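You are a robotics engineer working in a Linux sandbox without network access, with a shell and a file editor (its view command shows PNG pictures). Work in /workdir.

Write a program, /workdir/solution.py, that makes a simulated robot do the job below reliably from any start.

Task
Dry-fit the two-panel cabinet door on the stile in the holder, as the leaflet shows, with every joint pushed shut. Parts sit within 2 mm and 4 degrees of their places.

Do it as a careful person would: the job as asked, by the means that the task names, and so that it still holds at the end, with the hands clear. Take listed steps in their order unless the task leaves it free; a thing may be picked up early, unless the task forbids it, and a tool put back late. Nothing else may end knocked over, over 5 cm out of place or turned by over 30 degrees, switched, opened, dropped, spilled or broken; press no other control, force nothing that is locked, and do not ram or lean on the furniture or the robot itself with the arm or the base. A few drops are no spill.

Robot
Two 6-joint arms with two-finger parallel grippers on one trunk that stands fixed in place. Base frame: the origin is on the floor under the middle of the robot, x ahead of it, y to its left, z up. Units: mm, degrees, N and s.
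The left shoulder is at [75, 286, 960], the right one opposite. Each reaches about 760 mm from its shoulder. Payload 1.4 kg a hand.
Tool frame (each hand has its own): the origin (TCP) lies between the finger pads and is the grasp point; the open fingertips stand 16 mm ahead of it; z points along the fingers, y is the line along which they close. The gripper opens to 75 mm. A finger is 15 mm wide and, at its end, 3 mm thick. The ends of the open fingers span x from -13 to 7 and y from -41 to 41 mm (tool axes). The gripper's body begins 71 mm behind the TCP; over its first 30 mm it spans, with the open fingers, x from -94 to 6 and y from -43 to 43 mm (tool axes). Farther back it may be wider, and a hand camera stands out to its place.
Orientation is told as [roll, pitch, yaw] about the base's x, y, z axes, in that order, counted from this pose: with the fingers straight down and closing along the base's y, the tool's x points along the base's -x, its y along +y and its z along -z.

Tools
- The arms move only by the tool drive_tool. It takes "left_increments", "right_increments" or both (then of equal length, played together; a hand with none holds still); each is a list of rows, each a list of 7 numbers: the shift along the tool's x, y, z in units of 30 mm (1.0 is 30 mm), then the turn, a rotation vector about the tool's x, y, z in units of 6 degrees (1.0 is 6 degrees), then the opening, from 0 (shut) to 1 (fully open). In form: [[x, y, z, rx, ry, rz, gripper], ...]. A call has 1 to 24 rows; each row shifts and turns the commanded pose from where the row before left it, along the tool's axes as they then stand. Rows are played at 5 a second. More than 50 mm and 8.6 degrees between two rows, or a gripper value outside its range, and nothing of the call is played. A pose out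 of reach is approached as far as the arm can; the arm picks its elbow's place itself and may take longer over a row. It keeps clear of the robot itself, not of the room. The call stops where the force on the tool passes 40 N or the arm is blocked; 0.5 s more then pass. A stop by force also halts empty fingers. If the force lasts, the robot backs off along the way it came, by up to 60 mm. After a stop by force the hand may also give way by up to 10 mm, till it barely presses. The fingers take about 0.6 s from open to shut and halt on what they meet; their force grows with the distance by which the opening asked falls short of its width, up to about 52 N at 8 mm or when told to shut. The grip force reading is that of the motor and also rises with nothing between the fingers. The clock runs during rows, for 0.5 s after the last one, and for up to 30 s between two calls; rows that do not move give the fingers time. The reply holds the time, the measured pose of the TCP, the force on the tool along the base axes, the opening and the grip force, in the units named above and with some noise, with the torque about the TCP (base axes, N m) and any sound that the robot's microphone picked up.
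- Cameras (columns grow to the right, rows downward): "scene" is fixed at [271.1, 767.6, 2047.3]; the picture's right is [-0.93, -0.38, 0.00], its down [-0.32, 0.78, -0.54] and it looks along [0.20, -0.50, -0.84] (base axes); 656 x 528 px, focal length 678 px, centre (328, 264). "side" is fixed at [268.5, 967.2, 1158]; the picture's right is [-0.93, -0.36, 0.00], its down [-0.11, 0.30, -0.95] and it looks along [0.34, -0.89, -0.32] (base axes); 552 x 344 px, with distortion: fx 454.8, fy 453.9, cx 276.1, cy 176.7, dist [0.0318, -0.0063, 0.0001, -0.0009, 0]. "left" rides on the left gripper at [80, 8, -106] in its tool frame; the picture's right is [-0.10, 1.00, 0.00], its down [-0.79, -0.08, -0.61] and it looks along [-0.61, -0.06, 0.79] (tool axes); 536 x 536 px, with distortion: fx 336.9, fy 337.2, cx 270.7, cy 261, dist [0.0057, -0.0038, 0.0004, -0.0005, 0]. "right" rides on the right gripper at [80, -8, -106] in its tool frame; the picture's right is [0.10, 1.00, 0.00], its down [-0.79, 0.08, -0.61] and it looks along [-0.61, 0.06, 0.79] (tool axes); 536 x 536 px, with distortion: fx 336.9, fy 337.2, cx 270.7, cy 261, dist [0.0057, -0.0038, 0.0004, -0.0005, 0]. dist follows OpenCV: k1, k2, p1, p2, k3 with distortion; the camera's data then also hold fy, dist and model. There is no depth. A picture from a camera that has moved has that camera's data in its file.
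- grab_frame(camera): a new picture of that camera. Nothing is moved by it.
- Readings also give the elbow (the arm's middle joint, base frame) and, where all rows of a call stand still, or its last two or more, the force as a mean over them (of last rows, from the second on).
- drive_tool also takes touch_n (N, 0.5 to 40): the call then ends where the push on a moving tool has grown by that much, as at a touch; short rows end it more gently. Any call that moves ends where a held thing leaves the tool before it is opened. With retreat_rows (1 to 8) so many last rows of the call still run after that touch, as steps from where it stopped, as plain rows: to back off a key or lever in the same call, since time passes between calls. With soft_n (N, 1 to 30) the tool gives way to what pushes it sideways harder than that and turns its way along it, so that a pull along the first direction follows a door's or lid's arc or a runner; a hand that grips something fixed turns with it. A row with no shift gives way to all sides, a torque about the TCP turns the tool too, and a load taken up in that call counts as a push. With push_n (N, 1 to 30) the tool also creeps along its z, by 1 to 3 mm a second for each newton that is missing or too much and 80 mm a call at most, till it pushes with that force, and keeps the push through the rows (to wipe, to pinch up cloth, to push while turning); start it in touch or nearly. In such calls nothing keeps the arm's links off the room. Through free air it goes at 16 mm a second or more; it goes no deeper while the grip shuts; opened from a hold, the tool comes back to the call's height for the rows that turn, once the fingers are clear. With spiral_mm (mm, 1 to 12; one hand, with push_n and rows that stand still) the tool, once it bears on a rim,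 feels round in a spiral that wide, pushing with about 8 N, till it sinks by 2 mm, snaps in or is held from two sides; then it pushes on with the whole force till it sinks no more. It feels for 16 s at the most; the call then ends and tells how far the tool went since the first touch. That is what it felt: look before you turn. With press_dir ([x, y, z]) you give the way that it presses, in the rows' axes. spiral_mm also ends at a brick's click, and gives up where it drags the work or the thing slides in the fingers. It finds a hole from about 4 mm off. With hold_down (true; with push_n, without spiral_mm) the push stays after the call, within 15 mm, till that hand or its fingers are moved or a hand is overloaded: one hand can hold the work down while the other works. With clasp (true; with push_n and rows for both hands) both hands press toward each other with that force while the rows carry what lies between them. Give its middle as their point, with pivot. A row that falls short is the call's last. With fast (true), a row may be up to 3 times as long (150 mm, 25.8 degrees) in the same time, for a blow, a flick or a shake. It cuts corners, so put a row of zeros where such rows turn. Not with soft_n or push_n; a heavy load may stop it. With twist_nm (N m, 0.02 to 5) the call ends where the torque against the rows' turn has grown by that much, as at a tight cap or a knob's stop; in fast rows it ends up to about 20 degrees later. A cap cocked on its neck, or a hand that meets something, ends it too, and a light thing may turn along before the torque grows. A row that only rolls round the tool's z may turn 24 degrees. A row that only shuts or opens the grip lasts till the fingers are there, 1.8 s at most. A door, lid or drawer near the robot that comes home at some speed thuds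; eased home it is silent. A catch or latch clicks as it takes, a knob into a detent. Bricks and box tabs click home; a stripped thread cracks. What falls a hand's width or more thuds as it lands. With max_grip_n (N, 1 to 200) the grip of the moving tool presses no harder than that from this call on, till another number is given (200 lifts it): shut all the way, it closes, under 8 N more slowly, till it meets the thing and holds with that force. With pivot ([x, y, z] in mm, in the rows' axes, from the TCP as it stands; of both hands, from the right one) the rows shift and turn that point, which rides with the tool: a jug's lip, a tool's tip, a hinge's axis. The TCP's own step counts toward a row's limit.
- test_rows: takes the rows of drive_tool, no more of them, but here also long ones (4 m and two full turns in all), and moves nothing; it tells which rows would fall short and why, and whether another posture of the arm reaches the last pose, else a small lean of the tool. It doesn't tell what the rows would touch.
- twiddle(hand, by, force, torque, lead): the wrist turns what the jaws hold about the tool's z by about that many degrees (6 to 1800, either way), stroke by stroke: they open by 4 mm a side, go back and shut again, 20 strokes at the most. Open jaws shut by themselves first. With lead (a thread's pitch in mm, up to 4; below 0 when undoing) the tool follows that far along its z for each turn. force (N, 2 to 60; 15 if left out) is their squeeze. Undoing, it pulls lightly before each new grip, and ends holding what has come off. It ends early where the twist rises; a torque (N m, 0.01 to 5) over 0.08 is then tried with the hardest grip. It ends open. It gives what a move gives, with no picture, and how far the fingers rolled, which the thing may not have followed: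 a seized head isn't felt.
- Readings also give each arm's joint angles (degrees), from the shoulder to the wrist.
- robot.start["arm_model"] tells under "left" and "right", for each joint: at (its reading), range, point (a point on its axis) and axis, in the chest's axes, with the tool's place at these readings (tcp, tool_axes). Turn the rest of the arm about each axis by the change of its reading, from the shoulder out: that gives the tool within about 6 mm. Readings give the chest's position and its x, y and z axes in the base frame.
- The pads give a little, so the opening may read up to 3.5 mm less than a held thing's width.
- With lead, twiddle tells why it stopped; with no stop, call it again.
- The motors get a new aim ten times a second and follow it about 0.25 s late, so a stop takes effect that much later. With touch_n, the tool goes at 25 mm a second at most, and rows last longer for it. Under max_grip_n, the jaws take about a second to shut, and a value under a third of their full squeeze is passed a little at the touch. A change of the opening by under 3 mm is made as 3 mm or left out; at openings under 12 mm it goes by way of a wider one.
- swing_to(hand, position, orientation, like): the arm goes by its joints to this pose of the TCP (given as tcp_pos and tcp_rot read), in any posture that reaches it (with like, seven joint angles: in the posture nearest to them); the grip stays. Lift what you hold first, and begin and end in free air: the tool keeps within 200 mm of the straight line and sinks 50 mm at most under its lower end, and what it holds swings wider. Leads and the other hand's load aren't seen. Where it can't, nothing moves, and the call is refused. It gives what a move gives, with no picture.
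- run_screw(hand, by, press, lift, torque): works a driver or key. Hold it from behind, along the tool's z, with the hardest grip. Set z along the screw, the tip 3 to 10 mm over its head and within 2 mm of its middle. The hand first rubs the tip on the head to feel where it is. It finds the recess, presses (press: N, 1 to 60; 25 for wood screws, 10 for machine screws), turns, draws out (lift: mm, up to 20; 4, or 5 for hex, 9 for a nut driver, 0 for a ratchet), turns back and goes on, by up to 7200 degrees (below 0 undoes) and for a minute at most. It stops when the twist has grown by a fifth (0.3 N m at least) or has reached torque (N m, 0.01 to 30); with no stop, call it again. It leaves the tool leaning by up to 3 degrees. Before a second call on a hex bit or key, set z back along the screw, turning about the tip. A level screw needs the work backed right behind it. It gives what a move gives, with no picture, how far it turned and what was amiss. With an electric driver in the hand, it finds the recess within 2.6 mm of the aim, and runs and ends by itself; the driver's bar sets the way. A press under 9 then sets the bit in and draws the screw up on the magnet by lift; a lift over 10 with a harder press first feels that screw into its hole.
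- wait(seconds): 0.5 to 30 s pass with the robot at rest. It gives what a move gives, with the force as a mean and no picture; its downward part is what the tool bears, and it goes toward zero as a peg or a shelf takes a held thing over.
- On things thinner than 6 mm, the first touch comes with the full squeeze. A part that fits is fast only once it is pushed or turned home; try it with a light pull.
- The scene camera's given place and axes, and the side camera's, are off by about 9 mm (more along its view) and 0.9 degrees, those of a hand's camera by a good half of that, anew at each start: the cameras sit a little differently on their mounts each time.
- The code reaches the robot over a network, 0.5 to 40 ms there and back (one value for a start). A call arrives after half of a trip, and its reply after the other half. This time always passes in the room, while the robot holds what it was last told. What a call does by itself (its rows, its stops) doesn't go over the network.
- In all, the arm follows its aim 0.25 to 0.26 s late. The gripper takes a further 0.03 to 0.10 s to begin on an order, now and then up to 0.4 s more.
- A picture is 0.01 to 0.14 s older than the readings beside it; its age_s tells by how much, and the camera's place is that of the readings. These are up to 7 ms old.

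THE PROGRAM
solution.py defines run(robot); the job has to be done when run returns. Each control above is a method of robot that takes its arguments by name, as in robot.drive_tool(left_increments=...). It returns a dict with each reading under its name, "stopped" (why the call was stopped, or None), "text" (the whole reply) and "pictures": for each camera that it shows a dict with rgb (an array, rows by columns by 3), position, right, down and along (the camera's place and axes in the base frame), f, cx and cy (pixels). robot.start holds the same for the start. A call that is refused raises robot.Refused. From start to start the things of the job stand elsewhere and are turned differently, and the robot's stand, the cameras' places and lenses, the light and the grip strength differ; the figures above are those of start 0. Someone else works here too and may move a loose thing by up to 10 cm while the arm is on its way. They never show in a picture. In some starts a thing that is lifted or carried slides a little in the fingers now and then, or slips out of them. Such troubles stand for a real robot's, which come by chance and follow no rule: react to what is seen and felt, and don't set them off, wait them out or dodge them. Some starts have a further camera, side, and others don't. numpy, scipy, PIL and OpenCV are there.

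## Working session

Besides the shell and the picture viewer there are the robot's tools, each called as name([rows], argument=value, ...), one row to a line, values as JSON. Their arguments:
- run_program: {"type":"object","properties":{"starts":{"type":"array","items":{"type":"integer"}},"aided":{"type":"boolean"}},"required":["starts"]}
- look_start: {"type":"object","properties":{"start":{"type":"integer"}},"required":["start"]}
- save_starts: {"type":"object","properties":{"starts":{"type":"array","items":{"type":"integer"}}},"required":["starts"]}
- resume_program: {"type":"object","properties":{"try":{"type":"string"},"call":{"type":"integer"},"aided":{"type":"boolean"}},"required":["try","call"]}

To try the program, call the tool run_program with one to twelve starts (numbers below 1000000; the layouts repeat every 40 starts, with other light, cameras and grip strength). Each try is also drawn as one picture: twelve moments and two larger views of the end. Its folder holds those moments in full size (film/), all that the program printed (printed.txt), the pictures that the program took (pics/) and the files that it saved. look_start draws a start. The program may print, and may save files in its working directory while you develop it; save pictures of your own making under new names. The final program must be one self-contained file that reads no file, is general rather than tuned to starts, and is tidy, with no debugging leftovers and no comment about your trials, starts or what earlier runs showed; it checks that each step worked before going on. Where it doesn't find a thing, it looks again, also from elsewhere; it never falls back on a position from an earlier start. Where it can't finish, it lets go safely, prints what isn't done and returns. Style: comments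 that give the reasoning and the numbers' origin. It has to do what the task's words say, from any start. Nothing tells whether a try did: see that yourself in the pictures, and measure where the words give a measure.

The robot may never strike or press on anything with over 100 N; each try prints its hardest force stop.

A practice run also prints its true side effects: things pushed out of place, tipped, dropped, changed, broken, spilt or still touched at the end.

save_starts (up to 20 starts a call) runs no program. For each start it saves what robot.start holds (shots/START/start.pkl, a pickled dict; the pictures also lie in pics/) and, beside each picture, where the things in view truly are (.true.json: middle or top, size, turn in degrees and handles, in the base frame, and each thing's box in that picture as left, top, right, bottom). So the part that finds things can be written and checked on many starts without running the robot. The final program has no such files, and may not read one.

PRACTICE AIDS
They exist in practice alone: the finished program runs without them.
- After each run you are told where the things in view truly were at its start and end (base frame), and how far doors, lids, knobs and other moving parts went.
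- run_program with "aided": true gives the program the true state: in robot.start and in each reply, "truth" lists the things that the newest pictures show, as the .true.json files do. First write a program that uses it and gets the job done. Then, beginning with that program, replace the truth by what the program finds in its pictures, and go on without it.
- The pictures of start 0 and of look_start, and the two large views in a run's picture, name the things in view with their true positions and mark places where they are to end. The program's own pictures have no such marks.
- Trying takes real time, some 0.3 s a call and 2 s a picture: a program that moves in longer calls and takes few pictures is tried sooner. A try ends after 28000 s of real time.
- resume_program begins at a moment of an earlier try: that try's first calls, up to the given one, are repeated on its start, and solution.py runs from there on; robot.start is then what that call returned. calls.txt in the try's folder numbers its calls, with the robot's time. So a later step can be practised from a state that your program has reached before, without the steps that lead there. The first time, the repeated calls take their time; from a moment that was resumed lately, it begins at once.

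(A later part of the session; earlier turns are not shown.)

```bash
cd /workdir; cat src/j_fitting.py
```

```text
# ---------------------------------------------------------------------------
# Putting a part into its seat, and pushing it home
# ---------------------------------------------------------------------------

SHUT = 0.9                              # a joint with a smaller gap (mm) is taken as shut
NEARLY = 1.4                            # the last pushes on the upper stile shut such a gap below
FORCES = (18, 27, 35, 41)               # push fits take up to about 25 N; the robot stops at 40
FLANK = np.array([5.4, 0, 2])           # on the straight side of the shut fingers
# What the pictures cannot resolve is searched for, a little way along and across the door.
SEARCH = ((0, 0), (0, 0), (0, 0), (0, 1.5), (0, -1.5), (1.5, 0), (-1.5, 0))
FEELING = (0, 2.2, -2.2, 4.4, -4.4)     # a groove catches a panel's edge from 1.9 mm off
DAB = 7.5                               # how far a panel is set in: its bevel takes 4 mm
LEDGE = 8.6                             # the depth of the stile's groove, on whose ends a panel may catch


class NoGroove(Setback):
    """A panel's corner has not found its groove."""


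def look_at_joint(cell, freedom, least=0.42):
    """Both hand cameras look, so that neither has to judge a distance along its line of sight."""
    standing = cell.door and cell.door[0] not in freedom.members
    return cell.locate(cell.arms, [freedom] + (cell.rocking() if standing else []), 16, least)


def lower_edge(arm, way):
    """The two ends of the held part's lower edge, in the tool's frame."""
    half, up = way.seat.kind.shape.half, np.sign(way.seat.T[2, 2])
    return apply(inv(way.flip @ arm.grasp), [(s * half[0], 0, -half[2] * up) for s in (-1, 1)])


def check_groove(cell, arm, watch):
    """On the bench a groove may have been out of sight; if it is here too, the other hand goes round."""
    part = arm.held
    contrast = groove_contrast(cell, look_at_joint(cell, cell.in_jaws(arm)), part)
    if abs(contrast) < PLAIN_TO_SEE:
        with contextlib.suppress(Setback):
            cell.watch(arm.other, apply(part.T, part.shape.vertices),
                       across=2 * np.array([groove_axes(part)[0], Y]) @ part.T[:3, :3].T)
            contrast = groove_contrast(cell, look_at_joint(cell, cell.in_jaws(arm)), part)
        say('went round', contrast)
        watch()
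    if contrast < -PLAIN_TO_SEE:
        arm.grasp = TWIST @ arm.grasp
        arm.carry()
        raise Setback(f"the {part.name} has its groove on the other side")


def line_up(cell, arm, way, offset):
    """Brings the part's lower edge to just above where it goes in."""
    seat = way.seat
    beyond = seat.kind.shape.half[1] * 0.65 if seat.wedge else 0
    for height in (7, 4, 4, 4, 4):
        look_at_joint(cell, cell.in_jaws(arm))
        goal = shift(*offset) @ way.tool(arm.grasp, seat.entry + height, way.tilt, beyond)
        ends = lower_edge(arm, way)
        off = apply(arm.tool(), ends) - apply(goal, ends)
        say('line', height, off.ravel())
        if height == 4 and norm(off[:, :2]).max() < 1.0 and np.abs(off[:, 2]).max() < 3:
            return
        arm.settle(goal, 0.8, points=ends)


def entered(cell, arm, seat, depth, within=8):
    """Looks whether the held part is so deep in its seat at both ends; beside it, it is 13 mm off."""
    look_at_joint(cell, cell.in_jaws(arm))
    misses = seat.misses(arm.held.T)
    say('entered', misses.ravel(), arm.force, np.array([cell.lean(r) for r in seat.rails]))
    return misses[:, 2].max() < seat.entry - depth and np.abs(misses[:, :2]).max() < within


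def swinging(heights, amplitude):
    """Steps down through the heights, to and fro along the door, and ends in the middle."""
    return shift(0, amplitude * (-1) ** np.arange(len(heights)) * (heights > heights[-1]), heights)


def plug_in(cell, arm, way, offset):
    """Lowers a part onto its tapered tenons; tells whether it went past their tips."""
    seat, part = way.seat, arm.held
    goal = shift(*offset) @ way.tool(arm.grasp, seat.entry - 3, 0)
    arm.move(goal, speed=3)
    say('down', seat.misses(part.T).ravel(), arm.force)
    if seat.misses(part.T)[:, 2].max() > seat.entry - 3.5:
        if len(seat.joints) > 1:        # pressed harder it would only tilt, so it is rubbed on
            path = shift(np.sin(2 * np.arange(9))) @ swinging(np.linspace(2, 0, 9), np.linspace(2, 5.5, 9))
            arm.through(list(arm.solve(path @ goal)[0]), 4, force=-1.5 * Z)
            say('rubbed', seat.misses(part.T).ravel(), arm.force)
        else:
            arm.shove(4, 6, sway=sway(seat))
    return entered(cell, arm, seat, 2)


def feel_for_groove(arm, corner, dabs, free):
    """Dabs a corner of the held panel down at one place after the other, until it sinks in."""
    for above, below in dabs:
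        arm.settle(above, 0.9, 3, [corner], free)
        say('above', (apply(arm.tool(), corner) - apply(above, corner)))
        for force in (0, 1.2):          # on its bevel it needs a little push
            arm.move(below, speed=3, force=-force * Z, point=corner)
            sunk = DAB + (apply(below, corner) - apply(arm.tool(), corner))[2]
            say('dab', force, (apply(arm.tool(), corner) - apply(below, corner)), arm.force)
            if not 1.2 < sunk < 4.5:
                break
        if sunk > 3:
            return below
        arm.move(above, speed=4)
    raise NoGroove


def corners_in(cell, arm, way, offset):
    """Sets a panel's corners into their grooves one after the other, as each rail sways by itself."""
    ends, level = lower_edge(arm, way), shift(*offset) @ way.tool(arm.grasp, way.seat.entry, way.lean)
    choices = []
    for (first, second), cant in itertools.product((ends, ends[::-1]), (7, 4.5, 0)):
        low = apply(level, first)
        along = unit(apply(level, second) - low)
        canted = tipped(level, np.cross(along, Z), cant, low)
        cost = strain(arm, shift(z=[[4], [-DAB]]) @ canted, arm.width, cell.obstacles(arm.held))[0]
        choices.append((min(cost, 2) - cant / 7, first, second, low, along, canted))
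    _, first, second, low, along, canted = min(choices, key=lambda choice: choice[0])
    say('cant', np.array([c[0] for c in choices]))
    # Each corner comes down a little inward, clear of the floor of its groove, and along the
    # panel's lean, so that its face clears the groove's near wall.
    slope = min(way.lean / 24, 0.9) * np.array([0.5, 1.5])
    sunk = feel_for_groove(arm, first, [shift(*1.8 * along) @ shift(across + slope, 0, [4, -DAB]) @ canted
                                        for across in FEELING], True)
    motion = shift(*-2.8 * along) @ sunk @ inv(canted)
    feel_for_groove(arm, second, [
        tipped(motion @ np.array([canted, level]), np.cross(along, X),
               (across + slope - slope[1])[:, None] / 121 / DEG, apply(motion, low))
        for across in FEELING], False)


def sink_in(cell, arm, way):
    """Sets a panel deeper into its grooves' mouth, so that it cannot jump out when it is let go.

    It binds the sooner, the more it leans against the rails. So these are drawn along toward the
    robot, and it is righted as far as the arm reaches.
    """
    seat, drawn = way.seat, min(way.lean, 4.5)
    for lean in np.linspace(drawn, way.lean, 10):
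        depth = min(4.5 + 0.9 / np.tan(max(lean - drawn, 1) * DEG), 14)     # bevel, and 0.9 mm of play
        goal = shift(-120 * drawn * DEG, 0, 14 - depth) @ way.tool(arm.grasp, seat.entry - 14, lean)
        if arm.solve(goal)[1] > 5:
            break
    arm.move(goal, speed=2, force=-0.7 * Z)
    for rail in seat.rails:
        cell.set_lean(rail, drawn)
    if inside := entered(cell, arm, seat, 4 - way.lean / 15, 7):
        way.hold = seat.misses(arm.held.T)[:, 2].max()
    say('sunk in', lean, depth, way.hold, log6(inv(goal) @ arm.tool()))
    return inside


def slide_in(cell, arm, way, offset):
    """Lowers a panel past its bevel into both grooves, and then on as far as the hand can go."""
    seat = way.seat
    try:
        corners_in(cell, arm, way, offset)
    except (NoGroove, NoWay):
        return False
    if not entered(cell, arm, seat, 4 - way.lean / 15, 5):
        return False
    if way.hold > seat.entry - 14:
        return sink_in(cell, arm, way)
    for heights in np.split(np.linspace(seat.entry - 14, way.hold, 10), [2, 4]):
        arm.through([arm.solve(way.tool(arm.grasp, height, 0))[0] for height in heights], 8)
        say('slid', seat.misses(arm.held.T).ravel(), arm.force)
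        height = seat.misses(arm.held.T)[:, 2].max()
        if height > heights[-1] + 8:    # the hand cants it; let go, it goes on by itself
            way.hold = min(height, seat.entry - 7.5)
            arm.move(way.tool(arm.grasp, way.hold, 0), speed=3)
            return entered(cell, arm, seat, 4, 5)
    return True


def stand_up(cell, arm, way):
    """Rights a part that leans in the mouth of its seat, so that it slides home.

    For that the jaws open to a loose fork: it need not be in line with the part, so it gets farther.
    """
    part, upright = arm.held, shift(z=way.hold) @ way.tool(arm.grasp, 0, -1)
    angles, near_tip = np.arange(0, 41, 5), apply(upright, 16 * Z) - X * arm.gripped / 2
    forks = 5 + arm.gripped * np.cos(angles * DEG) + (part.kind.way_out(arm.grasp) - 10) * np.sin(angles * DEG)
    goals = (tipped(upright, unit(np.cross(upright[:3, 2], X)), angles[:, None], near_tip)
             @ shift(y=(forks - arm.gripped) / 2 * np.sign(upright[0, 1])))
    best = np.argmax(np.minimum(arm.solve(goals)[1], 10))
    arm.relax()
    arm.held, part.T = None, shift(z=way.hold) @ way.seat.upright @ way.flip
    arm.jaws(forks[best])
    arm.move(goals[best], speed=3)
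    for rail in way.seat.rails:
        cell.set_lean(rail, 0)
    say('stood up', angles[best], forks[best], log6(inv(goals[best]) @ arm.tool()), arm.solve(goals[best])[1])


def release(cell, arm, way):
    """A panel drops out of the way by itself; from other parts the hand draws back.

    The arm first stops bearing the weight, or a finger under the part would lever it up again.
    """
    part = arm.held
    if part.shape is PANEL and way.hold > way.seat.entry - 20:
        stand_up(cell, arm, way)
    else:
        arm.held = None
        arm.relax()
    if part.shape is PANEL:
        arm.jaws(50)
    else:
        draw_back(arm, part)


def wedge_in(cell, arm, way, offset):
    """Sets the tilted stile's foot into the holder, draws it against the blocks and rights it.

    The arm is too soft to press by overshooting, so it is told the forces: down, and to the side.
    """
    seat, ends = way.seat, lower_edge(arm, way)

    def go(stages, down, aside):
        path, _ = arm.solve(np.array([shift(*offset) @ way.tool(arm.grasp, seat.entry - depth, tilt, beyond)
                                      for depth, tilt, beyond in stages]))
        arm.through(list(path), 8, force=aside * way.toward - down * Z, point=ends.mean(0))
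        say('wedge', np.array(stages[-1]), seat.misses(arm.held.T).ravel(), arm.force, arm.width)

    go([(2, way.tilt, 0.65 * seat.kind.shape.half[1])], 1, 0)
    go([(3, way.tilt, 0)], 2, 3)
    go([(4, tilt, 0) for tilt in np.linspace(way.tilt, way.lean, 4)], 1, 1.5)
    depth = min(seat.entry - way.hold, 10)
    go([(7, way.lean, 0), (depth, way.lean, 0)], *(1.5, 1) if way.lean else (0, 0))
    if not entered(cell, arm, seat, 3, 5):
        return False
    # The end blocks are lower than those at the sides, and leave a millimetre of play.
    offset = offset * Y
    arm.settle(shift(*offset) @ way.tool(arm.grasp, seat.entry - depth, way.lean), 0.7, points=ends,
               free=False)
    if way.lean:                        # let go with both lower edges in, it rights itself
        return True
    go([(15, 0, 0), (21, 0, 0)], 0, 0)
    if not entered(cell, arm, seat, 16, 5):
        return False
    go([(seat.entry, 0, 0)], 0, 0)
    return True


def sway(seat):
    """How much a push may swing across the door: a fraction of a newton tips the rails."""
    return 0.25 if seat.rails else 1.0


def coaxing(seat, part):
    """The sideways force that frees a loose fit: toward its lower end, and against its tilt."""
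    ends, up = seat.misses(part.T)[:, 2], part.T[:3, 2] * np.sign(part.T[2, 2])
    force = seat.T[:3, 0] * np.clip((ends[0] - ends[1]) / 2, -4, 4) - X * np.clip(40 * up[0], -3, 3)
    return 0 * Z if seat.joints or seat.rails else force


def push_home(cell, arm, way):
    """Pushes a gripped part down to where it is to be let go, unless it slides in the jaws."""
    seat, part, grasp = way.seat, arm.held, arm.grasp
    for count, force in enumerate(seat.pushes):
        gap = seat.misses(part.T)[:, 2].max() - way.hold
        if gap < SHUT + count / 2 or norm(log6(inv(grasp) @ arm.grasp)[:3]) > 3.5:
            break
        arm.shove(min(gap, 14), force, aside=coaxing(seat, part), sway=sway(seat))
        say('push', force, seat.misses(part.T).ravel(), arm.force, 'give %.1f' % arm.give(arm.q))
        look_at_joint(cell, cell.in_jaws(arm, 3))
        say('   seen', seat.misses(part.T).ravel(), log6(inv(grasp) @ arm.grasp), np.array([cell.lean(r) for r in seat.rails]))
    # A rail can swivel on its tenon; it is left square, for the panels' sake. Others are left upright.
    if seat.rails and abs(cell.lean(seat.rails[0])) > 1.5:
        arm.move(seat.upright @ inv(seat.T) @ arm.tool(), speed=3)
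    askew = log6(inv(seat.T @ way.flip) @ part.T)[5] * part.T[2, 2]
    if abs(askew) > 1.2 and part.name == "rail":
        arm.move(about(part.T[:3, 3], rz(-askew)) @ arm.tool(), speed=3)
        say('square', askew, log6(inv(seat.T @ way.flip) @ part.T))


def in_seat(seat, part, mm):
    """A part in its seat can slide up and down, rock a little, and has some play."""
    half = seat.kind.shape.half
    foot = part.T @ shift(z=(10 - half[2]) * np.sign(part.T[2, 2]))
    rock = min(1.5, mm / half[0] / DEG)
    return Freedom([part], foot, [0.5, 0.3, mm, 1.0, rock, min(1.0, 0.3 / half[0] / DEG)])


def viewpoints(cell, part):
    """Moves one hand's camera after the other, for as long as a part is not seen well enough.

    A panel has to be seen face on: from aside, the edges of its bevel run together.
    """
    sheet = part.shape is PANEL
    if not sheet:
        yield None
    for arm in sorted(cell.arms, key=lambda arm: -arm.side * part.T[1, 3]):
        with contextlib.suppress(Setback):
            cell.watch(arm, apply(part.T, part.shape.vertices) + 3 * Z, across=[2 * Y, Z] * sheet,
                       fresh=[] if sheet else [arm.q])
            yield arm


def follow_down(cell, way, part):
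    """Finds a loose-fitting part that was let go: it may have slid home, part way, or not at all."""
    seat, perched = way.seat, part.T
    for _ in viewpoints(cell, part):
        part.T, results = seat.T @ way.flip, []         # there it would hide the most of the door
        views = [cell.view(arm) for arm in cell.arms]
        cell.look(cell.arms, cell.rocking() if cell.door else (), 24, views, widths=(1, 2, 4))
        for height in (None, *np.arange(0, seat.misses(perched)[:, 2].max() + 4, 8)):
            part.T = perched if height is None else seat.T @ shift(z=height) @ way.flip
            fit = Fit(views, [part], cell.bodies, [in_space(part, 3, 4) if height is None
                                                   else in_seat(seat, part, 3)], 12)
            results.append((fit.evidence([part]) * (0.9 if height is None else 1), part.T))
        evidence, part.T = max(results, key=lambda result: result[0])
        say('followed', np.array([e for e, _ in results]), seat.misses(part.T).ravel())
        if evidence > 0:
            return
        part.T = perched
    cell.lose(part)
    raise Setback(f"the {part.name} is gone from its seat")


def give_up_on(cell, seat, part):
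    """A part that sticks, or is perched on its seat, has to come out again."""
    cell.door[:] = [other for other in cell.door if other is not part]
    part.jammed = max(seat.entry + 12 - seat.misses(part.T)[:, 2].min(), 12)
    raise Setback(f"the {seat.name} has not gone into its seat")


def fit_part(cell, plan, part):
    arm, way, seat = plan.arm, plan.way, plan.way.seat
    half = seat.kind.shape.half
    mouth = seat.T[:3, 3] + Z * (seat.entry - half[2])
    poses = [way.tool(arm.grasp, seat.entry + 16, way.tilt), way.tool(arm.grasp, way.hold, way.lean)]
    points = mouth + corners((-half[0], 0, 3), (half[0], 0, 25)) @ cell.holder.T[:3, :3].T
    watch = cell.attend(arm, poses, points, part.shape is PANEL)
    if part.kind.lopsided:
        check_groove(cell, arm, watch)
    insert = plug_in if seat.joints else wedge_in if seat.wedge else slide_in
    for count, (along, across) in enumerate(SEARCH):
        # The holding hand's camera may show nothing but the part; then it takes two views from the other.
        if count in (2, 5) and part.shape is not PANEL:
            say('new view')
            watch(across=[2 * (arm.other.tool() @ arm.other.mount)[:3, 2]], fresh=[arm.other.q])
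        offset = cell.holder.T[:3, :3] @ (along, across, 0)
        line_up(cell, arm, way, offset)
        above = arm.tool()
        if insert(cell, arm, way, offset):
            break
        arm.move(shift(z=above[2, 3] - arm.tool()[2, 3] + 3) @ arm.tool())
    else:
        raise Setback(f"the {part.name} does not go in")
    if not way.lean:
        with contextlib.suppress(Setback):
            push_home(cell, arm, way)
    release(cell, arm, way)
    part.examined = True
    if not seat.joints:
        follow_down(cell, way, part)
        if seat.flip(part) is None:
            give_up_on(cell, seat, part)
    cell.seat(seat, part, way.flip)


def lowest_tip(R):
    """The point of the shut fingertips that bears when the hand is so turned.

    It is set a little short, as the tips' end holds better on a narrow top than their flank.
    """
    tip = corners((-4.5, -2.5, 16), (3.5, 2.5, 16))
    low = np.exp(-(R @ tip.T)[..., 2, :] / 0.5)
    return (low / low.sum(-1, keepdims=True)) @ tip


def press_pose(cell, arm, seat, point, force):
    """The cheapest way to set the shut fingers on a point, and the tool's point that bears."""
    part = seat.part
    heading, pitch, roll = grid(range(-90, 91, 15), [*range(0, 76, 6), 90], range(-90, 91, 30))
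    level = pitch == 90
    R = rz(heading) @ ry(-pitch) @ DOWN @ rz((roll - heading) * ~level)
    bearing = np.where(level[:, None], FLANK, lowest_tip(R))
    T = pose(R, point - (R @ bearing[..., None])[..., 0])
    q, leeway = arm.solve(np.array([shift(z=14) @ T, shift(z=-8) @ T]))
    # Closing across the door, the tips would be narrow enough to sink into a mortise.
    i = np.flatnonzero((leeway.min(0) > 8) & (np.abs(R[:, 0, 1]) < 0.75))
    gap = body_gap(arm.balls(q[1, i], 0), ARM_RADII, cell.obstacles(*cell.door))
    door = body_gap(arm.balls(q[0, i], 0), ARM_RADII, cell.door) - 10
    give = arm.give(q[1, i])
    # On a swaying, narrow edge only the level flank stays put, but it makes the arm very soft.
    skids = bool(seat.rails) * (part.shape.half[1] < 6 or force < 5) * 3 * np.abs(R[i, 0, 2])
    cost = np.full(len(T), np.inf)
    cost[i] = (np.where(level[i], 1.2, pitch[i] / 40 + skids) + np.abs(roll[i]) / 300 + give / 10
               + np.maximum(force - LONGEST_LEAD / give, 0) / 8
               + cramp(np.minimum(gap, 2 * door), leeway.min(0)[i]))
    best = cost.argmin()
    return cost[best], T[best], bearing[best]


def lowered(seat, part, x, by):
    """Where the part is if it has gone down at x; a long one then turns about its other end."""
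    if len(seat.joints) < 2 or not x:
        return shift(z=-by) @ part.T
    return part.T @ about(-x * X, ry(by / (2 * x) / DEG * np.sign(part.T[2, 2])))


def press(cell, seat, x, forces):
    """Presses on a part's top at x along it, harder and harder, until that joint has gone down.

    A door that leans is first drawn upright, by the friction of a light touch.
    """
    part = seat.part

    def spot(T=None):
        return apply(upward(part.T if T is None else T), (x, 0, part.shape.half[2]))

    def gap():
        return np.interp(x, part.shape.half[0] * np.array([-1, 1]), seat.misses(part.T)[:, 2])

    def look(mm):
        look_at_joint(cell, in_seat(seat, part, mm))
        part.T = seat.snap(part.T)

    def right_door():
        astray = (spot() - spot(seat.upright))[0]
        if seat.rails and abs(astray) > (4 if max(forces) > 1 else 1.5):
            arm.move(shift(-astray) @ arm.tool(), speed=3, force=-2 * Z, point=bearing)
            say('righted', astray)

    options = [(*press_pose(cell, arm, seat, spot(), np.median(forces)), arm) for arm in cell.arms]
    cost, T, bearing, arm = min(options, key=lambda option: option[0])
    if np.isinf(cost):
        raise NoWay("no hand reaches where the part has to be pressed")
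    start, stroke = gap(), 7 if seat.joints else 30
    cell.shut(arm)
    cell.attend(arm, [shift(z=14) @ T, T], spot() + corners((0, -25, 2), (0, 25, 20)))
    for height in (6, 3):
        look(1.5)
        T[:3, 3] = spot() - T[:3, :3] @ bearing
        arm.settle(shift(z=height) @ T, points=[bearing])
    arm.move(shift(z=-2) @ T, speed=3)
    for force in forces:
        right_door()
        before = apply(arm.tool(), bearing)[2]
        arm.shove(np.clip(gap(), 0, stroke), force, bearing, coaxing(seat, part), sway(seat))
        sunk = max(before - apply(arm.tool(), bearing)[2], 0)
        part.T = lowered(seat, part, x, np.clip(gap(), 0, sunk))
        look(1.5 + sunk / 2)
        astray = apply(arm.tool(), bearing) - spot()
        say('press', arm.name, x, force, 'give %.1f pitch %.0f sunk %.1f' % (arm.give(arm.q), angle_between(T[:3, 2], -Z), sunk), seat.misses(part.T).ravel(), astray, np.array([cell.lean(r) for r in seat.rails]))
        if gap() < max(SHUT, start - 7 if len(seat.joints) > 1 else 0) or norm(astray[:2]) > 7:
            break
    right_door()
    arm.retreat(shift(z=20) @ arm.tool())


def joggle(cell, seat):
    """Frees the upper stile where it has caught on a panel's corner or on a tenon's tip.

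    Pressing would only wedge it. It is pinched lightly, lifted, and let down swinging along the door.
    """
    part = seat.part
    options = [(*pick_options(cell, arm, part, 8), arm) for arm in cell.arms]
    costs, approaches, arm = min(options, key=lambda option: option[0].min())
    if np.isinf(costs.min()):
        raise NoWay(f"no hand can pinch the {seat.name}")
    grasp, approach = part.kind.grasps[costs.argmin()], approaches[costs.argmin()]
    say('joggle', arm.name, '%.1f' % costs.min(), log6(grasp.T), vars(approach))

    def goal():
        return approach.pose(arm, part.T, grasp)

    arm.jaws(approach.opening(grasp.width))
    cell.attend(arm, [goal() @ shift(z=-grasp.approach), goal()],
                apply(upward(part.T), corners((-50, -20, 2), (50, 20, 20)) + part.shape.half * Z), True)
    close_in(cell, arm, goal, grasp.approach, lambda mm: [in_seat(seat, part, 2), *cell.rocking()])
    # The arm's give and friction swallow most of a swing.
    path = (swinging(14 * np.linspace(1, 0, 16) ** 2, np.linspace(2.5, 7.5, 16))
            @ seat.T @ inv(part.T) @ arm.tool())
    arm.jaws(0, PINCHING)
    say('pinched', arm.width)
    arm.move(path[0], speed=3, force=part.kind.weight * Z)
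    say('raised', log6(inv(path[0]) @ arm.tool()), true(cell, part.name))
    arm.through(list(arm.solve(path[1:])[0]), 3, force=part.kind.weight * Z / 2)
    say('let down', log6(inv(path[-1]) @ arm.tool()), true(cell, part.name))
    part.T = seat.T @ shift(z=3 * seat.T[2, 2])
    arm.relax()
    arm.jaws(approach.opening(grasp.width))
    arm.retreat(goal() @ shift(z=-grasp.approach))


def stroke_free(cell, seat, force):
    """Frees a panel that has caught on its groove's end: the fingertips drag its foot off that.

    They hold better on its face than the grooves do. Under them the door gives way by 4 mm.
    """
    ends = seat.misses(seat.part.T)[:, 2]
    downhill = upward(seat.T)[:3, 0] * np.sign(ends[0] - ends[1])
    away = np.cross(Z, downhill) * -np.sign(downhill[1])
    heading, dip, roll = grid(range(-45, 46, 15), (15, 25, 35), range(-180, 180, 45))
    R = rz(heading) @ ry(dip - 90) @ DOWN @ rz(roll)
    T = pose(R, seat.T[:3, 3] - 35 * Z - 15 * downhill - 3 * away - R @ (16 * Z))
    poses = np.array([T @ shift(z=-40), shift(*-12 * away) @ T, shift(*30 * downhill - 12 * away) @ T])
    costs = np.array([strain(arm, poses, 0, cell.obstacles()) + np.abs(heading) / 60 for arm in cell.arms])
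    if np.isinf(costs.min()):
        raise NoWay(f"no hand reaches the {seat.name}")
    index, best = np.unravel_index(costs.argmin(), costs.shape)
    arm, T = cell.arms[index], T[best]
    say('stroke free', arm.name, force, heading[best], dip[best], roll[best], costs.min())
    cell.park(arm.other)
    cell.shut(arm)
    cell.travel(arm, T @ shift(z=-40))
    cell.look([arm], cell.rocking())
    arm.move(T, speed=6)
    arm.move(shift(*4 * away) @ T, speed=3, force=force * away, point=TIPS)
    say('leaning', (arm.tool() - T)[:3, 3], arm.force, true(cell, 'panel'))
    arm.move(shift(*4 * away + 15 * downhill) @ T, speed=4, force=force * (away + 0.7 * downhill), point=TIPS)
    say('stroked', (arm.tool() - T)[:3, 3], arm.force, true(cell, 'panel'))
    arm.relax()
    arm.retreat(arm.tool() @ shift(z=-40))


def likeliest_rest(cell, seat, arm):
    """Tries each way in which a panel can rest, lest one edge of its bevel be taken for the other."""
    part, view, results = seat.part, cell.view(arm), []
    ends = np.array(grid(*[(0, LEDGE / 2, LEDGE)] * 2)).T
    for a, b in [seat.misses(part.T)[:, 2], *ends[[0, 2, 4, 5, 6, 7]]]:
        freedoms = [*cell.rocking(), Freedom([view], view.T, arm.camera_doubt())]
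        part.T = seat.T @ shift(z=(a + b) / 2) @ about(-PANEL.half * Z, ry((a - b) / 121 / DEG))
        fit = Fit([view], cell.fixed, cell.bodies, [in_seat(seat, part, 1), *freedoms], 14)
        evidence = fit.evidence(None)
        fit.place(0 * fit.x)
        results.append((evidence, part.T))
    say('rests', np.array([e for e, _ in results]))
    return max(results, key=lambda result: result[0])[1]


def inspect(cell, seat):
    """Measures how far a part stands proud of its seat."""
    part, seen = seat.part, False
    for arm in viewpoints(cell, part):
        with contextlib.suppress(Setback):
            if part.shape is PANEL:
                part.T = likeliest_rest(cell, seat, arm)
            look_at_joint(cell, in_seat(seat, part, 1.2 if part.shape is PANEL else 2.5),
                          0.65 if part.shape is STILE else 0.5)
            say('seated', seat.name, seat.misses(part.T).ravel(), np.array([cell.lean(r) for r in seat.rails]), true(cell, 'panel') * (part.shape is PANEL))
            if seat.flip(part) is not None:
                gaps, part.T = seat.gaps(part.T), seat.snap(part.T)
                return gaps
            seen = True
    if seen:
        give_up_on(cell, seat, part)
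    cell.lose(part)
    raise Setback(f"the {part.name} is not in its seat")


def drive_home(cell, seat):
    """Presses on a part until all its joints are shut, and leaves the door upright.

    Tells the widest gap that is left. A panel has 3 mm of room under the upper stile. That stile
    stands 150 mm above where the door leans from, so it may lean by about a degree only.
    """
    last, sheet = seat is cell.seats[-1], seat.kind is PANEL_KIND
    allowed = 2.5 if sheet else SHUT if last else NEARLY
    for count in range(12 if last else 8 if sheet else 3 if seat.wedge else 6):
        gaps = inspect(cell, seat)
        # Loose fits may catch on a groove's end, or on a tenon's tip 19.5 mm up.
        if sheet and 4 < gaps.max() < LEDGE + 6 and count % 3 < 2:
            stroke_free(cell, seat, 2 + count / 2)
        elif last and 4 < gaps.max() < 24 and count % 5 < 4:
            joggle(cell, seat)
        elif gaps.max() > allowed and not seat.joints:
            press(cell, seat, 0, (3, 5, 8))
        elif gaps.max() > allowed:
            # Pressed at an end, a stile may just see-saw about a tight joint in its middle.
            joint = 1 if last and gaps[1] > 2 and (count % 2 == 0 or gaps.max() > 4) else gaps.argmax()
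            press(cell, seat, seat.joints[joint], FORCES)
        elif seat.rails and abs(np.mean([*map(cell.lean, seat.rails)])) > (1.0 if last else ASKEW):
            press(cell, seat, 0, [1])
        else:
            return gaps.max()
    return inspect(cell, seat).max()
```

```bash
cd /workdir; cat src/k_finding.py; cat src/l_job.py
```

```text
# ---------------------------------------------------------------------------
# Finding things anywhere on the bench
# ---------------------------------------------------------------------------

BENCH = np.array([(-275, -640), (400, 640)])        # the bench top, measured from the holder
WORKTOP = np.array([(-275, -620), (270, 620)])      # that part of it where an arm can get at things
REACHED = np.array([(-175, -250), (175, 250)])      # where a holder can be, measured from MIDDLE
SURE, LIKELY = 0.55, 0.38                           # true finds have a merit of 0.5 to 0.9
MOUNTING = np.array([9, 9, 15, 0.9, 0.9, 0.9])      # how far the scene camera is off its data
GROOVE_SHADE = 0.85                                 # grooves show darker than this, grain lighter
PLAIN_TO_SEE = 0.06                                 # less contrast than this tells nothing
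UNKNOWN = 0.35                                      # the share of any colour where nothing is seen


def ramp(value, low, high):
    return np.clip((value - low) / (high - low), 0, 1)


def materials(view, centre):
    """How much each pixel looks like each material. The grey bench sets the white balance."""
    rgb = cv2.GaussianBlur(view.rgb.astype(np.float32), (0, 0), 1.0) + 1
    spots = np.column_stack(grid(range(-200, 300, 10), range(-560, 561, 10), [TABLE])) + (*centre, 0)
    u, v = view.project(spots[view.shows(spots)]).astype(int).T
    samples = rgb[v, u][np.argsort(rgb[v, u].sum(1))]
    clipped = ramp(rgb.max(2), 225, 250)                # overexposed wood turns white
    rgb /= np.median(samples[len(samples) // 10:len(samples) * 6 // 10], axis=0)
    light, (r, g, b) = rgb.mean(2), np.moveaxis(rgb / rgb.sum(2, keepdims=True), 2, 0)
    # Against the bench, r - b is 0.06 to 0.2 for wood and over 0.26 for the stained panels.
    orange, red = ramp(r - b, 0.21, 0.27), ramp(r - g, 0.32, 0.4)
    wood = ramp(r - b + 0.05 * clipped, 0.035, 0.075) * (1 - orange)
    return {"wood": wood * ramp(light, 1.1, 1.9),
            "beech": ramp(r - b + 0.05 * clipped, 0.06, 0.1) * ramp(light, 1.3, 2.0),
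            "brown": wood * (1 - ramp(light, 1.9, 2.4)), "orange": orange * (1 - red),
            "white": (1 - ramp(r - b, 0.1, 0.16)) * ramp(light, 1.6, 2.4)}


def sample(view, image, points):
    """The image's values where the points are seen (... x n x 3)."""
    uv = view.project(points.astype(np.float32)).astype(np.float32).reshape(-1, points.shape[-2], 2)
    values = [cv2.remap(image, uv[at:at + 30000], None, cv2.INTER_NEAREST, borderValue=UNKNOWN)
              for at in range(0, len(uv), 30000)]
    return np.concatenate(values).reshape(points.shape[:-1])


def carried(group, motion):
    """Copies of a group of bodies, moved; the first carries the others."""
    copies = [copy.copy(body) for body in group]
    for body in copies:
        body.T, body.carrier = motion @ body.T, None if body is copies[0] else copies[0]
    return copies


def surface(body):
    """Points spread over a body's top, or over its face if it is a sheet."""
    points = np.column_stack(grid(*[np.linspace(-0.75, 0.75, 3 + int(h / 60)) * h
                                    for h in body.shape.half])) + body.shape.middle
    if body.shape is LEAFLET:
        points[:, 1] = 0.57 * points[:, 2] - 96
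    points = apply(body.T, points)
    if body.shape is not LEAFLET and body.carrier is None:
        points[:, 2] = apply(body.T, body.shape.hulls[0])[:, 2].max()
    elif body.carrier:
        points = points[points[:, 2] > points[:, 2].mean() + 1]
    return np.unique(points.round(), axis=0)


class Search:
    """Looks through one picture. What known bodies cover counts neither for nor against a find."""

    def __init__(self, cell, view):
        self.cell, self.view = cell, view
        self.colours = materials(view, cell.centre)

    def uncovered(self, but=()):
        covered = np.zeros(self.view.rgb.shape[:2], np.uint8)
        for body in self.cell.bodies + self.view.screens:
            for hull in body.shape.hulls if body not in but else ():
                points = apply(body.T, hull)
                if (apply(inv(self.view.T), points)[:, 2] > 5).all():
                    cv2.fillConvexPoly(covered, cv2.convexHull(
                        self.view.project(points).round().astype(np.int32)), 1)
        return {name: np.where(covered, UNKNOWN, image) for name, image in self.colours.items()}

    def filling(self, colours, group, places):
        """How well the bodies' own colours fill them, with the group shifted to each place."""
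        return np.mean([sample(self.view, colours[body.shape.colour], surface(body) + places[:, None])
                        .mean(1) for body in group], 0)

    def guesses(self, colours, group, count):
        """The likeliest places for a group: its colours lie inside its outline, and not outside."""
        view, found, kept = copy.copy(self.view), [], []
        view.screens, size = [], norm(group[0].shape.half[:2] if group[0].shape is LEAFLET
                                      else group[0].shape.half)
        step = np.clip(size / 12, 3, 12)
        area = self.cell.centre + {HOLDER: REACHED, LEAFLET: BENCH}.get(group[0].shape, WORKTOP)
        places = np.column_stack(grid(*(np.arange(*ends, step) for ends in area.T), [0]))
        middle = sample(view, cv2.dilate(colours[group[-1].shape.colour], np.ones((9, 9))),
                        (places + group[0].T[:3, 3] + Z * group[0].shape.middle[2])[:, None])
        places = places[(middle[:, 0] >= UNKNOWN) | (len(group) > 1)]
        eye, sight = view.T[:3, 3], view.T[:3, 2]
        ahead = (eye + sight * (TABLE - eye[2]) / min(sight[2], -0.3)) * (1, 1, 0)
        lopsided = norm(sum(body.T[:2, 3] for body in group)) > 12      # a tray that is partly empty
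        for yaw in np.arange(-180, 180 * lopsided, min(step / size / DEG, 15)) if len(places) else ():
            turned = carried(group, pose(rz(yaw)))
            filled = self.filling(colours, turned, places)
            index = np.argsort(-filled)[:1500]
            near, score = places[index], filled[index] / 2
            probe = carried(turned, shift(*ahead))
            for body in probe:
                edges = Edges(view, body, probe)
                index = np.flatnonzero(edges.outline)
                index = index[::len(index) // 36 + 1]
                for sign in (1, -1) if len(index) else ():
                    points = edges.P[index] - ahead - sign * 0.75 * step * unit(edges.rate[index])
                    score += sign / len(probe) * sample(view, colours[body.shape.colour],
                                                        points + near[:, None]).mean(1)
            found += [(score[i], *near[i, :2], yaw) for i in np.argsort(-score)[:60]]
        for _, x, y, yaw in sorted(found, reverse=True):
            if len(kept) < count and all(np.hypot(x - a, y - b) + abs(np.sin((yaw - c) * DEG)) * size
                                         > 2 * step for a, b, c in kept):
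                kept.append((x, y, yaw))
                yield carried(group, pose(rz(yaw), (x, y, 0)))

    def likeness(self, colours, group):
        """Near 1 if a group's colours fill it and, for a loose part, do not go on past its ends."""
        lead, spill = group[0], 0
        if isinstance(lead, Part):
            line = np.outer((8, 14, 20, 26) + lead.shape.half.max(), EYE[lead.shape.half.argmax()])
            spill = sample(self.view, colours[lead.shape.colour], apply(lead.T, [line, -line])).mean(1)
        return np.sqrt(self.filling(colours, group, 0 * EYE)[0]) * (1 - ramp(np.max(spill), 0.6, 1) / 3)

    def merit(self, group, colours, mm=6):
        """Fits a group to the picture; near 1 if all its edges and its colours are there."""
        lead = group[0]
        # Until the holder is found, the camera's own error goes into the bench's height and tilt.
        level = [mm / 6, 0.3, 0.3] if self.cell.holder else [12, 1.5, 1.5]
        freedom = Freedom(group, pose(EYE, lead.T[:3, 3]),
                          [mm, mm, *level, min(mm, 9) / norm(lead.shape.half) / DEG])
        scene = list(dict.fromkeys(self.cell.bodies + group))
        share, length = Fit([self.view], group, scene, [freedom], mm).support()
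        return share * length / (length + 2) * self.likeness(colours, group)

    def gone(self, group):
        """Whether a group should show in the picture, and does not."""
        points, eye = surface(group[0]), self.view.T[:3, 3]
        others = [body for body in self.cell.bodies if body not in group] + self.view.screens
        if (self.view.shows(points) & (first_hit(eye, points, others) > 1)).mean() < 0.6:
            return False
        before = [body.T for body in group]
        merit = self.merit(group, self.uncovered(group), 5 if group[0].examined else 12)
        moved = norm(before[0][:3, 3] - group[0].T[:3, 3])
        if merit < 0.5 or moved > 4: say('still', group[0].name, '%.2f' % merit, moved.round())
        if group[0].examined and moved < 8:     # what the hands' cameras told is more exact
            for body, T in zip(group, before):
                body.T = T
        else:
            group[0].examined = False
        return merit < 0.75 * LIKELY

    def best(self, group):
        """The merit of the group's likeliest place, in any of its stances, and a copy of it there."""
        colours, cell = self.uncovered(), self.cell
        lead = group[0]
        rivals = [(self.merit(guess, colours, max(6, norm(lead.shape.half) / 12)), guess)
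                  for stance in stances(group)
                  for guess in self.guesses(colours, stance, 4 if cell.holder else 12)]
        rivals = [(merit, guess) for merit, guess in rivals if not overlaps(core(guess[0]), cell.bodies) and (
            not isinstance(lead, Part) or abs(at_rest(cell, guess[0]) - guess[0].T)[2, 3] < 7)]
        # A part may also be in the seat that is next to be filled, or have dropped back into its tray.
        places = [(seat.T, None) for seat in cell.open_seats()[:1] if seat.kind.shape is lead.shape]
        if isinstance(lead, Part) and lead.home and lead.home[0] in cell.bodies:
            places.append((lead.home[0].T @ lead.home[1], lead.home[0]))
        for T, tray in places:
            guess = [Body(lead.name, lead.shape, T, tray)]
            if not overlaps(core(guess[0]), [body for body in cell.bodies if body.shape is lead.shape]):
                rivals.append((self.merit(guess, self.uncovered([tray, cell.holder]), 1.5), guess))
        # A find that a close look has not borne out is trusted less the next time.
        rivals = [(merit - 0.12 * sum(name == lead.name and norm(place - guess[0].T[:3, 3]) < 30
                                      for name, place in cell.mirages), guess) for merit, guess in rivals]
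        merit, found = max(rivals, key=lambda rival: rival[0], default=(0, None))
        say('find', group[0].name, '%.2f' % merit, found and log6(found[0].T))
        return merit, found


def find(cell, group, pictures, allowance=0.0):
    """Goes through the pictures until one shows the group for sure; else the best find must do.

    Returns the view in which it was found, or None.
    """
    best, found, view = LIKELY - allowance, [], None
    for search in pictures:
        merit, guess = search.best(group)
        if merit > best:
            best, found, view = merit, guess, search.view
        if best > SURE - allowance:
            break
    if found:
        for body, twin in zip(group, found):
            body.T = twin.T
        group[0].carrier = found[0].carrier
        cell.bodies += group
        cell.missing[:] = [other for other in cell.missing if other[0] is not group[0]]
    return view


def stances(group):
    """The ways in which a group can rest, each placed at the origin.

    A stile may also be on the holder's plate, or have toppled onto its blocks.
    """
    lead = group[0]
    if not isinstance(lead, Part):
        return [carried(group, shift(z=lead.T[2, 3]) @ inv(lead.T))]
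    ways = [(rx(90), 0), (EYE, 0)] + {STILE: [(rx(90), PLATE), (EYE, PLATE), (rx(90), PLATE + BLOCKS)],
                                      PANEL: []}.get(lead.shape, [(ry(90), 0)])
    return [[Body(lead.name, lead.shape, pose(R, Z * (TABLE + up + np.abs(R[2]) @ lead.shape.half)))]
            for R, up in ways]


def core(body):
    axis = body.shape.half.argmax()
    return apply(body.T, body.shape.middle
                 + np.outer(np.linspace(-0.8, 0.8, 20), EYE[axis] * body.shape.half))


def at_rest(cell, body):
    """The body's pose when it is set down on the bench, or on the holder if it is over that."""
    along, across, _ = np.abs(apply(inv(cell.holder.T), core(body))).T
    height = TABLE + PLATE * ((along < HOLDER.half[0]) & (across < HOLDER.half[1])).any()
    if abs(body.T[2, 1]) > 0.7 and ((np.abs(along - 110) < 30) & (across < 34)).any():
        height += BLOCKS                # lying flat, it does not fit between them
    return shift(z=height + np.abs(body.T[2, :3]) @ body.shape.half - body.T[2, 3]) @ body.T


def scene_view(cell):
    """A picture from the scene camera, which is first set right against what is well known."""
    for arm in cell.arms:
        cell.park(arm)
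    view = cell.picture("scene")
    known = [body for body in cell.bodies if (body.carrier or body).examined]
    share = 1.0 if cell.scene is None else 0.5
    view.T = view.T if cell.scene is None else cell.scene
    if known:
        fit = Fit([view], known, cell.bodies, [Freedom([view], view.T, share * MOUNTING)], 25 * share)
        if fit.support()[0] < 0.4:
            fit.place(0 * fit.x)
        cell.scene = view.T
    return view


def searches(cell):
    """One picture after the other: the hands' cameras look where the scene camera is not enough."""
    yield Search(cell, scene_view(cell))
    for x, y in ((110, 0), (-90, 0), (-90, 300), (200, 300), (-90, -330), (150, -330)):
        arm = cell.right if y < 0 else cell.left
        with contextlib.suppress(Setback):
            cell.park(arm.other)
            calibrate(cell, arm)
            points = (*cell.centre, TABLE) + corners((x - 90, y - 130, 0), (x + 90, y + 130, 0))
            cell.watch(arm, points, dips=(40, 52, 64), ranges=(340, 420, 500))
            views = [cell.view(arm)]
            if cell.holder:
                cell.look([arm], views=views)
            yield Search(cell, views[0])


def survey(cell):
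    """Checks that everything is still where it was, searches for what is not, and examines that."""
    def needed(group):
        return group[-1].shape not in (BLOCK, STAND) or group[0] in cell.displaced

    def size(body):
        return norm(body.shape.half)

    for _ in range(3):
        pictures, = itertools.tee(searches(cell), 1)    # each copy of this begins at the first one
        first = next(copy.copy(pictures))
        for body in cell.leaders():
            if not (body.jammed and body.examined) and first.gone(cell.group(body)):
                cell.lose(body)
        # Big things come first, as a small one may look like a piece of a big one.
        for group in sorted(cell.missing, key=lambda group: -size(group[0])):
            find(cell, group, copy.copy(pictures) if needed(group) else [first])
        for arm in cell.arms:
            calibrate(cell, arm)
        for body in sorted(cell.leaders(), key=lambda body: body.T[1, 3]):
            if not body.examined and body.shape is not LEAFLET:
                examine(cell, body)
        lacking = [group[0] for group in cell.missing if needed(group)]
        if not lacking:
            return
    for body in cell.leaders():
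        if isinstance(body, Part) and size(body) < max(map(size, lacking)):
            cell.lose(body)
    del cell.mirages[::2]
    raise Setback("not found: " + ", ".join(body.name for body in lacking))


def find_holder(cell):
    """All else is measured from the holder, so an error in its place does no harm."""
    cell.holder, cell.scene, cell.bodies = None, None, []
    holder = Body("holder", HOLDER, shift(z=TABLE + 34.5))
    view = find(cell, [holder], searches(cell), 0.05)
    if not view:
        raise Setback("the holder is not found")
    # It stands level on the bench; that it seems not to is the camera's error.
    level = pose(rz(log6(holder.T)[5]), (*holder.T[:2, 3], TABLE + 34.5))
    view.T, holder.T = level @ inv(holder.T) @ view.T, level
    Fit([view], [holder], [holder], [on_bench(holder, 30, 3), Freedom([view], view.T, MOUNTING)], 6)
    cell.holder, cell.seats, holder.examined = holder, seats(holder), True
    cell.mirages.append((holder.name, holder.T[:3, 3]))


def calibrate(cell, arm):
    """Learns where the arm's camera and fingers truly are, from five views of the holder."""
    postures = []
    if not arm.mounted:
        cell.park(arm.other)
        cell.find_fingers(arm)
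    while cell.holder and len(arm.sightings) < 5:
        cell.park(arm.other)
        if len(postures) == 10:
            raise Setback(f"the {arm.name} camera does not find the holder")
        cell.watch(arm, apply(cell.holder.T, np.outer((-150, -50, 50, 150), X)), fresh=postures,
                   ranges=(190, 260, 340, 420))
        postures.append(arm.q)
        cell.look([arm], [], 30 if arm.sightings else 70)


def groove_axes(part):
    """The way that a stile's or an end rail's groove runs, and the way that it faces."""
    return (X, Z) if part.shape is STILE else (Z, X)


def groove_contrast(cell, views, part):
    """Above zero if a part's only groove is on the face where it is thought to be, else below.

    A face's middle is compared with its rims, which works in the shade too, where edges fade.
    """
    half, total = part.shape.half, 0
    along, out = groove_axes(part)
    for view, side in itertools.product(views, (1, -1)):
        line = np.outer(np.linspace(-0.85, 0.85, 40), along * half) + side * out * half
        strips = apply(part.T, line + np.outer((-6.8, 6.8, -2, 0, 2), Y)[:, None])
        eye, (a, b) = view.T[:3, 3], view.project(strips[:2])
        seen = np.abs((unit(np.gradient(a, axis=0)) * (b - a)[:, ::-1]) @ (1, -1)) > 7     # pixels wide
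        for strip, body in itertools.product(strips[:2], cell.bodies + view.screens):
            # What has been seen only from afar may hide more than it is thought to.
            doubt = 2 if body in view.screens or (body.carrier or body).examined else 8
            seen &= view.shows(strip) & (first_hit(eye, strip, [body], -0.2 if body is part else doubt) > 1)
        if seen.sum() > 10:
            light = np.median(sample(view, view.channels[..., 0], strips[:, seen]), 1)
            contrast = (GROOVE_SHADE - light[2:].min() / light[:2].mean()) * (light.max() > 40)
            # From over 45 degrees aside only a groove's wall shows, which may be lit like the face.
            sight = np.abs(apply(inv(part.T), eye))
            total += side * contrast * (contrast > 0 or (sight - half) @ out > sight[1])
            say('groove', part.name, side, seen.sum(), light, '%.2f' % (light[2:].min() / light[:2].mean()))
    return total


def rivals(cell, part):
    """All the ways in which a part that was seen from afar may truly lie, with their freedoms."""
    axis = part.shape.half.argmax()
    kinds = (NARROW_KIND, WIDE_KIND) if part.name == "rail" else (part.kind,)
    start = part.T
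    for kind, roll in itertools.product(kinds, range(0, 360, 30)):
        rolled = start @ pose(turn(axis, roll))
        if roll < 180 or kind in (STILE_KIND, NARROW_KIND):
            part.kind, part.T = kind, rolled
            if roll % 90 == 0:
                part.T = at_rest(cell, part)
                yield cell.resting(part, 5), 1.0
            # It may also be propped up on something, which is less likely.
            part.T = rolled
            yield Freedom([part], rolled, [5, 5, 5, *(3 + 6 * EYE[axis])]), 0.93


def examine(cell, body):
    """A close look from the side shows just how a thing lies, and which face has the grooves."""
    group, postures, single = cell.group(body), [], isinstance(body, Part)
    found, grooved = body.T[:3, 3], 0 * Z       # the way that the groove faces, summed over the views
    arms = sorted(cell.arms, key=lambda arm: -arm.side * (body.T[1, 3] - cell.holder.T[1, 3]))
    low = (24, 32) if single else (40, 52)
    for arm, dips in ((arms[0], low), (arms[1], low), (arms[0], (36, 48)), (arms[0], (44, 60))):
        cell.park(arm.other)
        try:
            cell.watch(arm, np.vstack([apply(b.T, b.shape.vertices) for b in group]), fresh=postures,
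                       across=[body.T[:3, body.shape.half.argmax()] * single], dips=dips,
                       ranges=(220, 280, 350, 420))
        except Setback:
            continue
        postures.append(arm.q)
        views = [cell.view(arm)]
        cell.look([arm], views=views)
        fit = Fit(views, group, cell.bodies, cell.loose(body, 12), 45)
        (share, length), clear = fit.support(), True
        if single:
            results = []
            for freedom, likelihood in rivals(cell, body):
                trial = Fit(views, group, cell.bodies, [freedom], 14)
                results.append((trial.evidence(group) * likelihood, trial.support(), body.kind, body.T))
            evidence, (share, length), body.kind, body.T = max(results, key=lambda result: result[0])
            margin = min(evidence - e for e, _, kind, T in results
                         if kind is not body.kind or abs(T[:3, 1] @ body.T[:3, 1]) < 0.77)
            clear = margin > 0.02 * evidence + 1
            say('   ', 'ev %.0f margin %.1f' % (evidence, margin), body.shape.half)
        search = Search(cell, views[0])
        likeness = search.likeness(search.uncovered(group), group)
        say('examine', body.name, arm.name, 'share %.2f/%d like %.2f' % (share, length, likeness), log6(body.T)); show(views, group, cell.bodies)
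        # The dark trays' edges are faint; in front of a known body the colours tell little.
        if (share * likeness < (0.6 if single and share < 0.88 else 0.35 if single else 0.4)
                or length < norm(body.shape.half) / 2
                or overlaps(core(body), [other for other in cell.bodies if other not in group])):
            fit.place(0 * fit.x)
            continue
        if single and body.kind.lopsided:
            out = body.T[:3, :3] @ groove_axes(body)[1]
            grooved = grooved + groove_contrast(cell, views, body) * out
            body.T = body.T if grooved @ out >= 0 else body.T @ TWIST
            clear &= abs(grooved @ out) > PLAIN_TO_SEE or dips is not low
        if clear:
            body.examined = True
            return
    cell.mirages.append((body.name, found))
    cell.lose(body)


# ---------------------------------------------------------------------------
# The job
# ---------------------------------------------------------------------------

ATTEMPTS = 10                           # at one seat


def take_stock(cell):
    """What was taken for the holder counts as that only once a hand's camera has seen it."""
    if not (cell.left.sightings or cell.right.sightings):
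        cell.missing = kit()
        find_holder(cell)
    survey(cell)


def choose(cell, seat):
    """The loose part that is to go into the seat."""
    parts = [body for body in cell.bodies if body.shape is seat.kind.shape and body not in cell.door]
    if not parts:
        raise Setback(f"there is nothing to make the {seat.name} of")
    if seat.kind is STILE_KIND:
        # A stile on or behind the holder must go first: later it could not be got at. One that is
        # out of reach elsewhere waits until the bench is clearer.
        parts = [part for part in parts if abs((inv(cell.holder.T) @ part.T)[0, 3]) < HOLDER.half[0] + 20
                 or np.isfinite(pick_cost(cell, part))] or parts
        return max(parts, key=lambda part: apply(part.T, STILE.vertices)[:, 0].max()
                   - 3 * body_gap(apply(part.T, STILE_KIND.balls), STILE_KIND.radii, [cell.holder],
                                  bench=False))
    # The hand's camera trails below it, so the parts nearest to the robot are in its way.
    started = [part for part in parts if part.jammed or seat.flip(part) is not None]
    return min(started or parts, key=lambda part: min(pick_cost(cell, part), 9) + part.T[0, 3] / 200)


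def fill(cell, seat):
    """Goes on from whatever state the work is in, until the seat holds its part."""
    for count in range(11):
        part = cell.left.held or cell.right.held
        if not part:
            survey(cell)
            part = choose(cell, seat)
            if (flip := seat.flip(part)) is not None:
                return cell.seat(seat, part, flip)
        elif not part.examined:
            check_grip(cell, cell.hand_with(part))
        awkward = 0 if cell.hand_with(part) else pick_cost(cell, part)
        with contextlib.suppress(NoWay):
            if part.shape is PANEL and part.carrier and awkward > 0.3 + 0.2 * count:
                bring_round(cell, part.carrier)
                continue
            if part.shape is STILE and not part.jammed and count < 6 and awkward > (
                    2.8 if count or cell.setbacks else 3.8):
                rake(cell, part)
                continue
        for _ in range(3):              # the places for a hand-over are drawn at random
            if np.isfinite((plan := Plan(cell, part, seat)).cost):
                break
        else:
            if cell.hand_with(part):
                put_down(cell, cell.hand_with(part))
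            raise Setback(f"no grasp gets the {part.name} into its seat")
        say('plan %.1f' % plan.cost, plan.arm.name, log6(plan.grasp.T), plan.approach and vars(plan.approach), plan.way and (-plan.way.lean * plan.way.toward[0], plan.way.hold))
        if not cell.hand_with(part):
            take(cell, plan, part)
        elif plan.way:
            return fit_part(cell, plan, part)
        else:
            hand_over(cell, plan, part)
    raise Setback(f"the {part.name} keeps changing hands")


def regain(cell):
    """After a setback: notes what has slipped out, and gets the hands clear of what they are at."""
    for arm in cell.arms:
        arm.failures += 1
        if arm.slipped():
            cell.lose(arm.held)
            arm.held = None
        elif arm.held:
            arm.held.examined = False
    for arm in sorted(cell.arms, key=lambda arm: bool(arm.held)):
        with contextlib.suppress(Setback):
            arm.relax()
            if cell.gaps(arm, arm.q) < 8 and (arm.held or arm.width > 2):
                arm.jaws(0 if arm.held else max(arm.opening, arm.width + 12))
            for _ in range(4):
                if cell.gaps(arm, arm.q) < 8:
                    arm.move(shift(z=25) @ arm.tool() if arm.held else arm.tool() @ shift(z=-25))
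    for arm in cell.arms:
        with contextlib.suppress(Setback):
            if not arm.held:
                cell.park(arm)


def persist(cell, step, attempts=ATTEMPTS):
    for cell.setbacks in range(attempts):
        try:
            return step()
        except Setback as setback:
            print(f"setback: {setback}")
            say('SETBACK', setback)
            regain(cell)
            if cell.setbacks == attempts - 1:
                raise


def complete(cell, seat):
    say('=====', seat.name)
    if seat in cell.open_seats():
        fill(cell, seat)
    # What stays just a little proud is pushed home by the parts above.
    if drive_home(cell, seat) > 4 and not seat.joints:
        give_up_on(cell, seat, seat.part)


def finish(cell):
    """If the upper stile is at its height over the lower one, all joints between them are shut."""
    top = cell.seats[-1]
    complete(cell, top)
    if inspect(cell, top).max() > 1.5 * SHUT:
        raise Setback("the joints do not shut")


def run(robot):
    cell = Cell(robot)
    try:
        for arm in cell.arms:
            arm.anchor()
        persist(cell, functools.partial(take_stock, cell), 4)
        for seat in cell.seats:
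            persist(cell, functools.partial(complete, cell, seat))
        persist(cell, functools.partial(finish, cell))
        print("The door is together.")
    except Setback:
        print("not done:", ", ".join(seat.name for seat in cell.open_seats()) or "the last joints")
    for arm in cell.arms:
        with contextlib.suppress(Setback):
            if arm.held:
                persist(cell, functools.partial(put_down, cell, arm), 3)
    try:
        persist(cell, functools.partial(put_back, cell), 4)
    except Setback:
        print("not done: the panels' stand is not back in its place")
    for arm in cell.arms:
        with contextlib.suppress(Setback):
            cell.park(arm)
```

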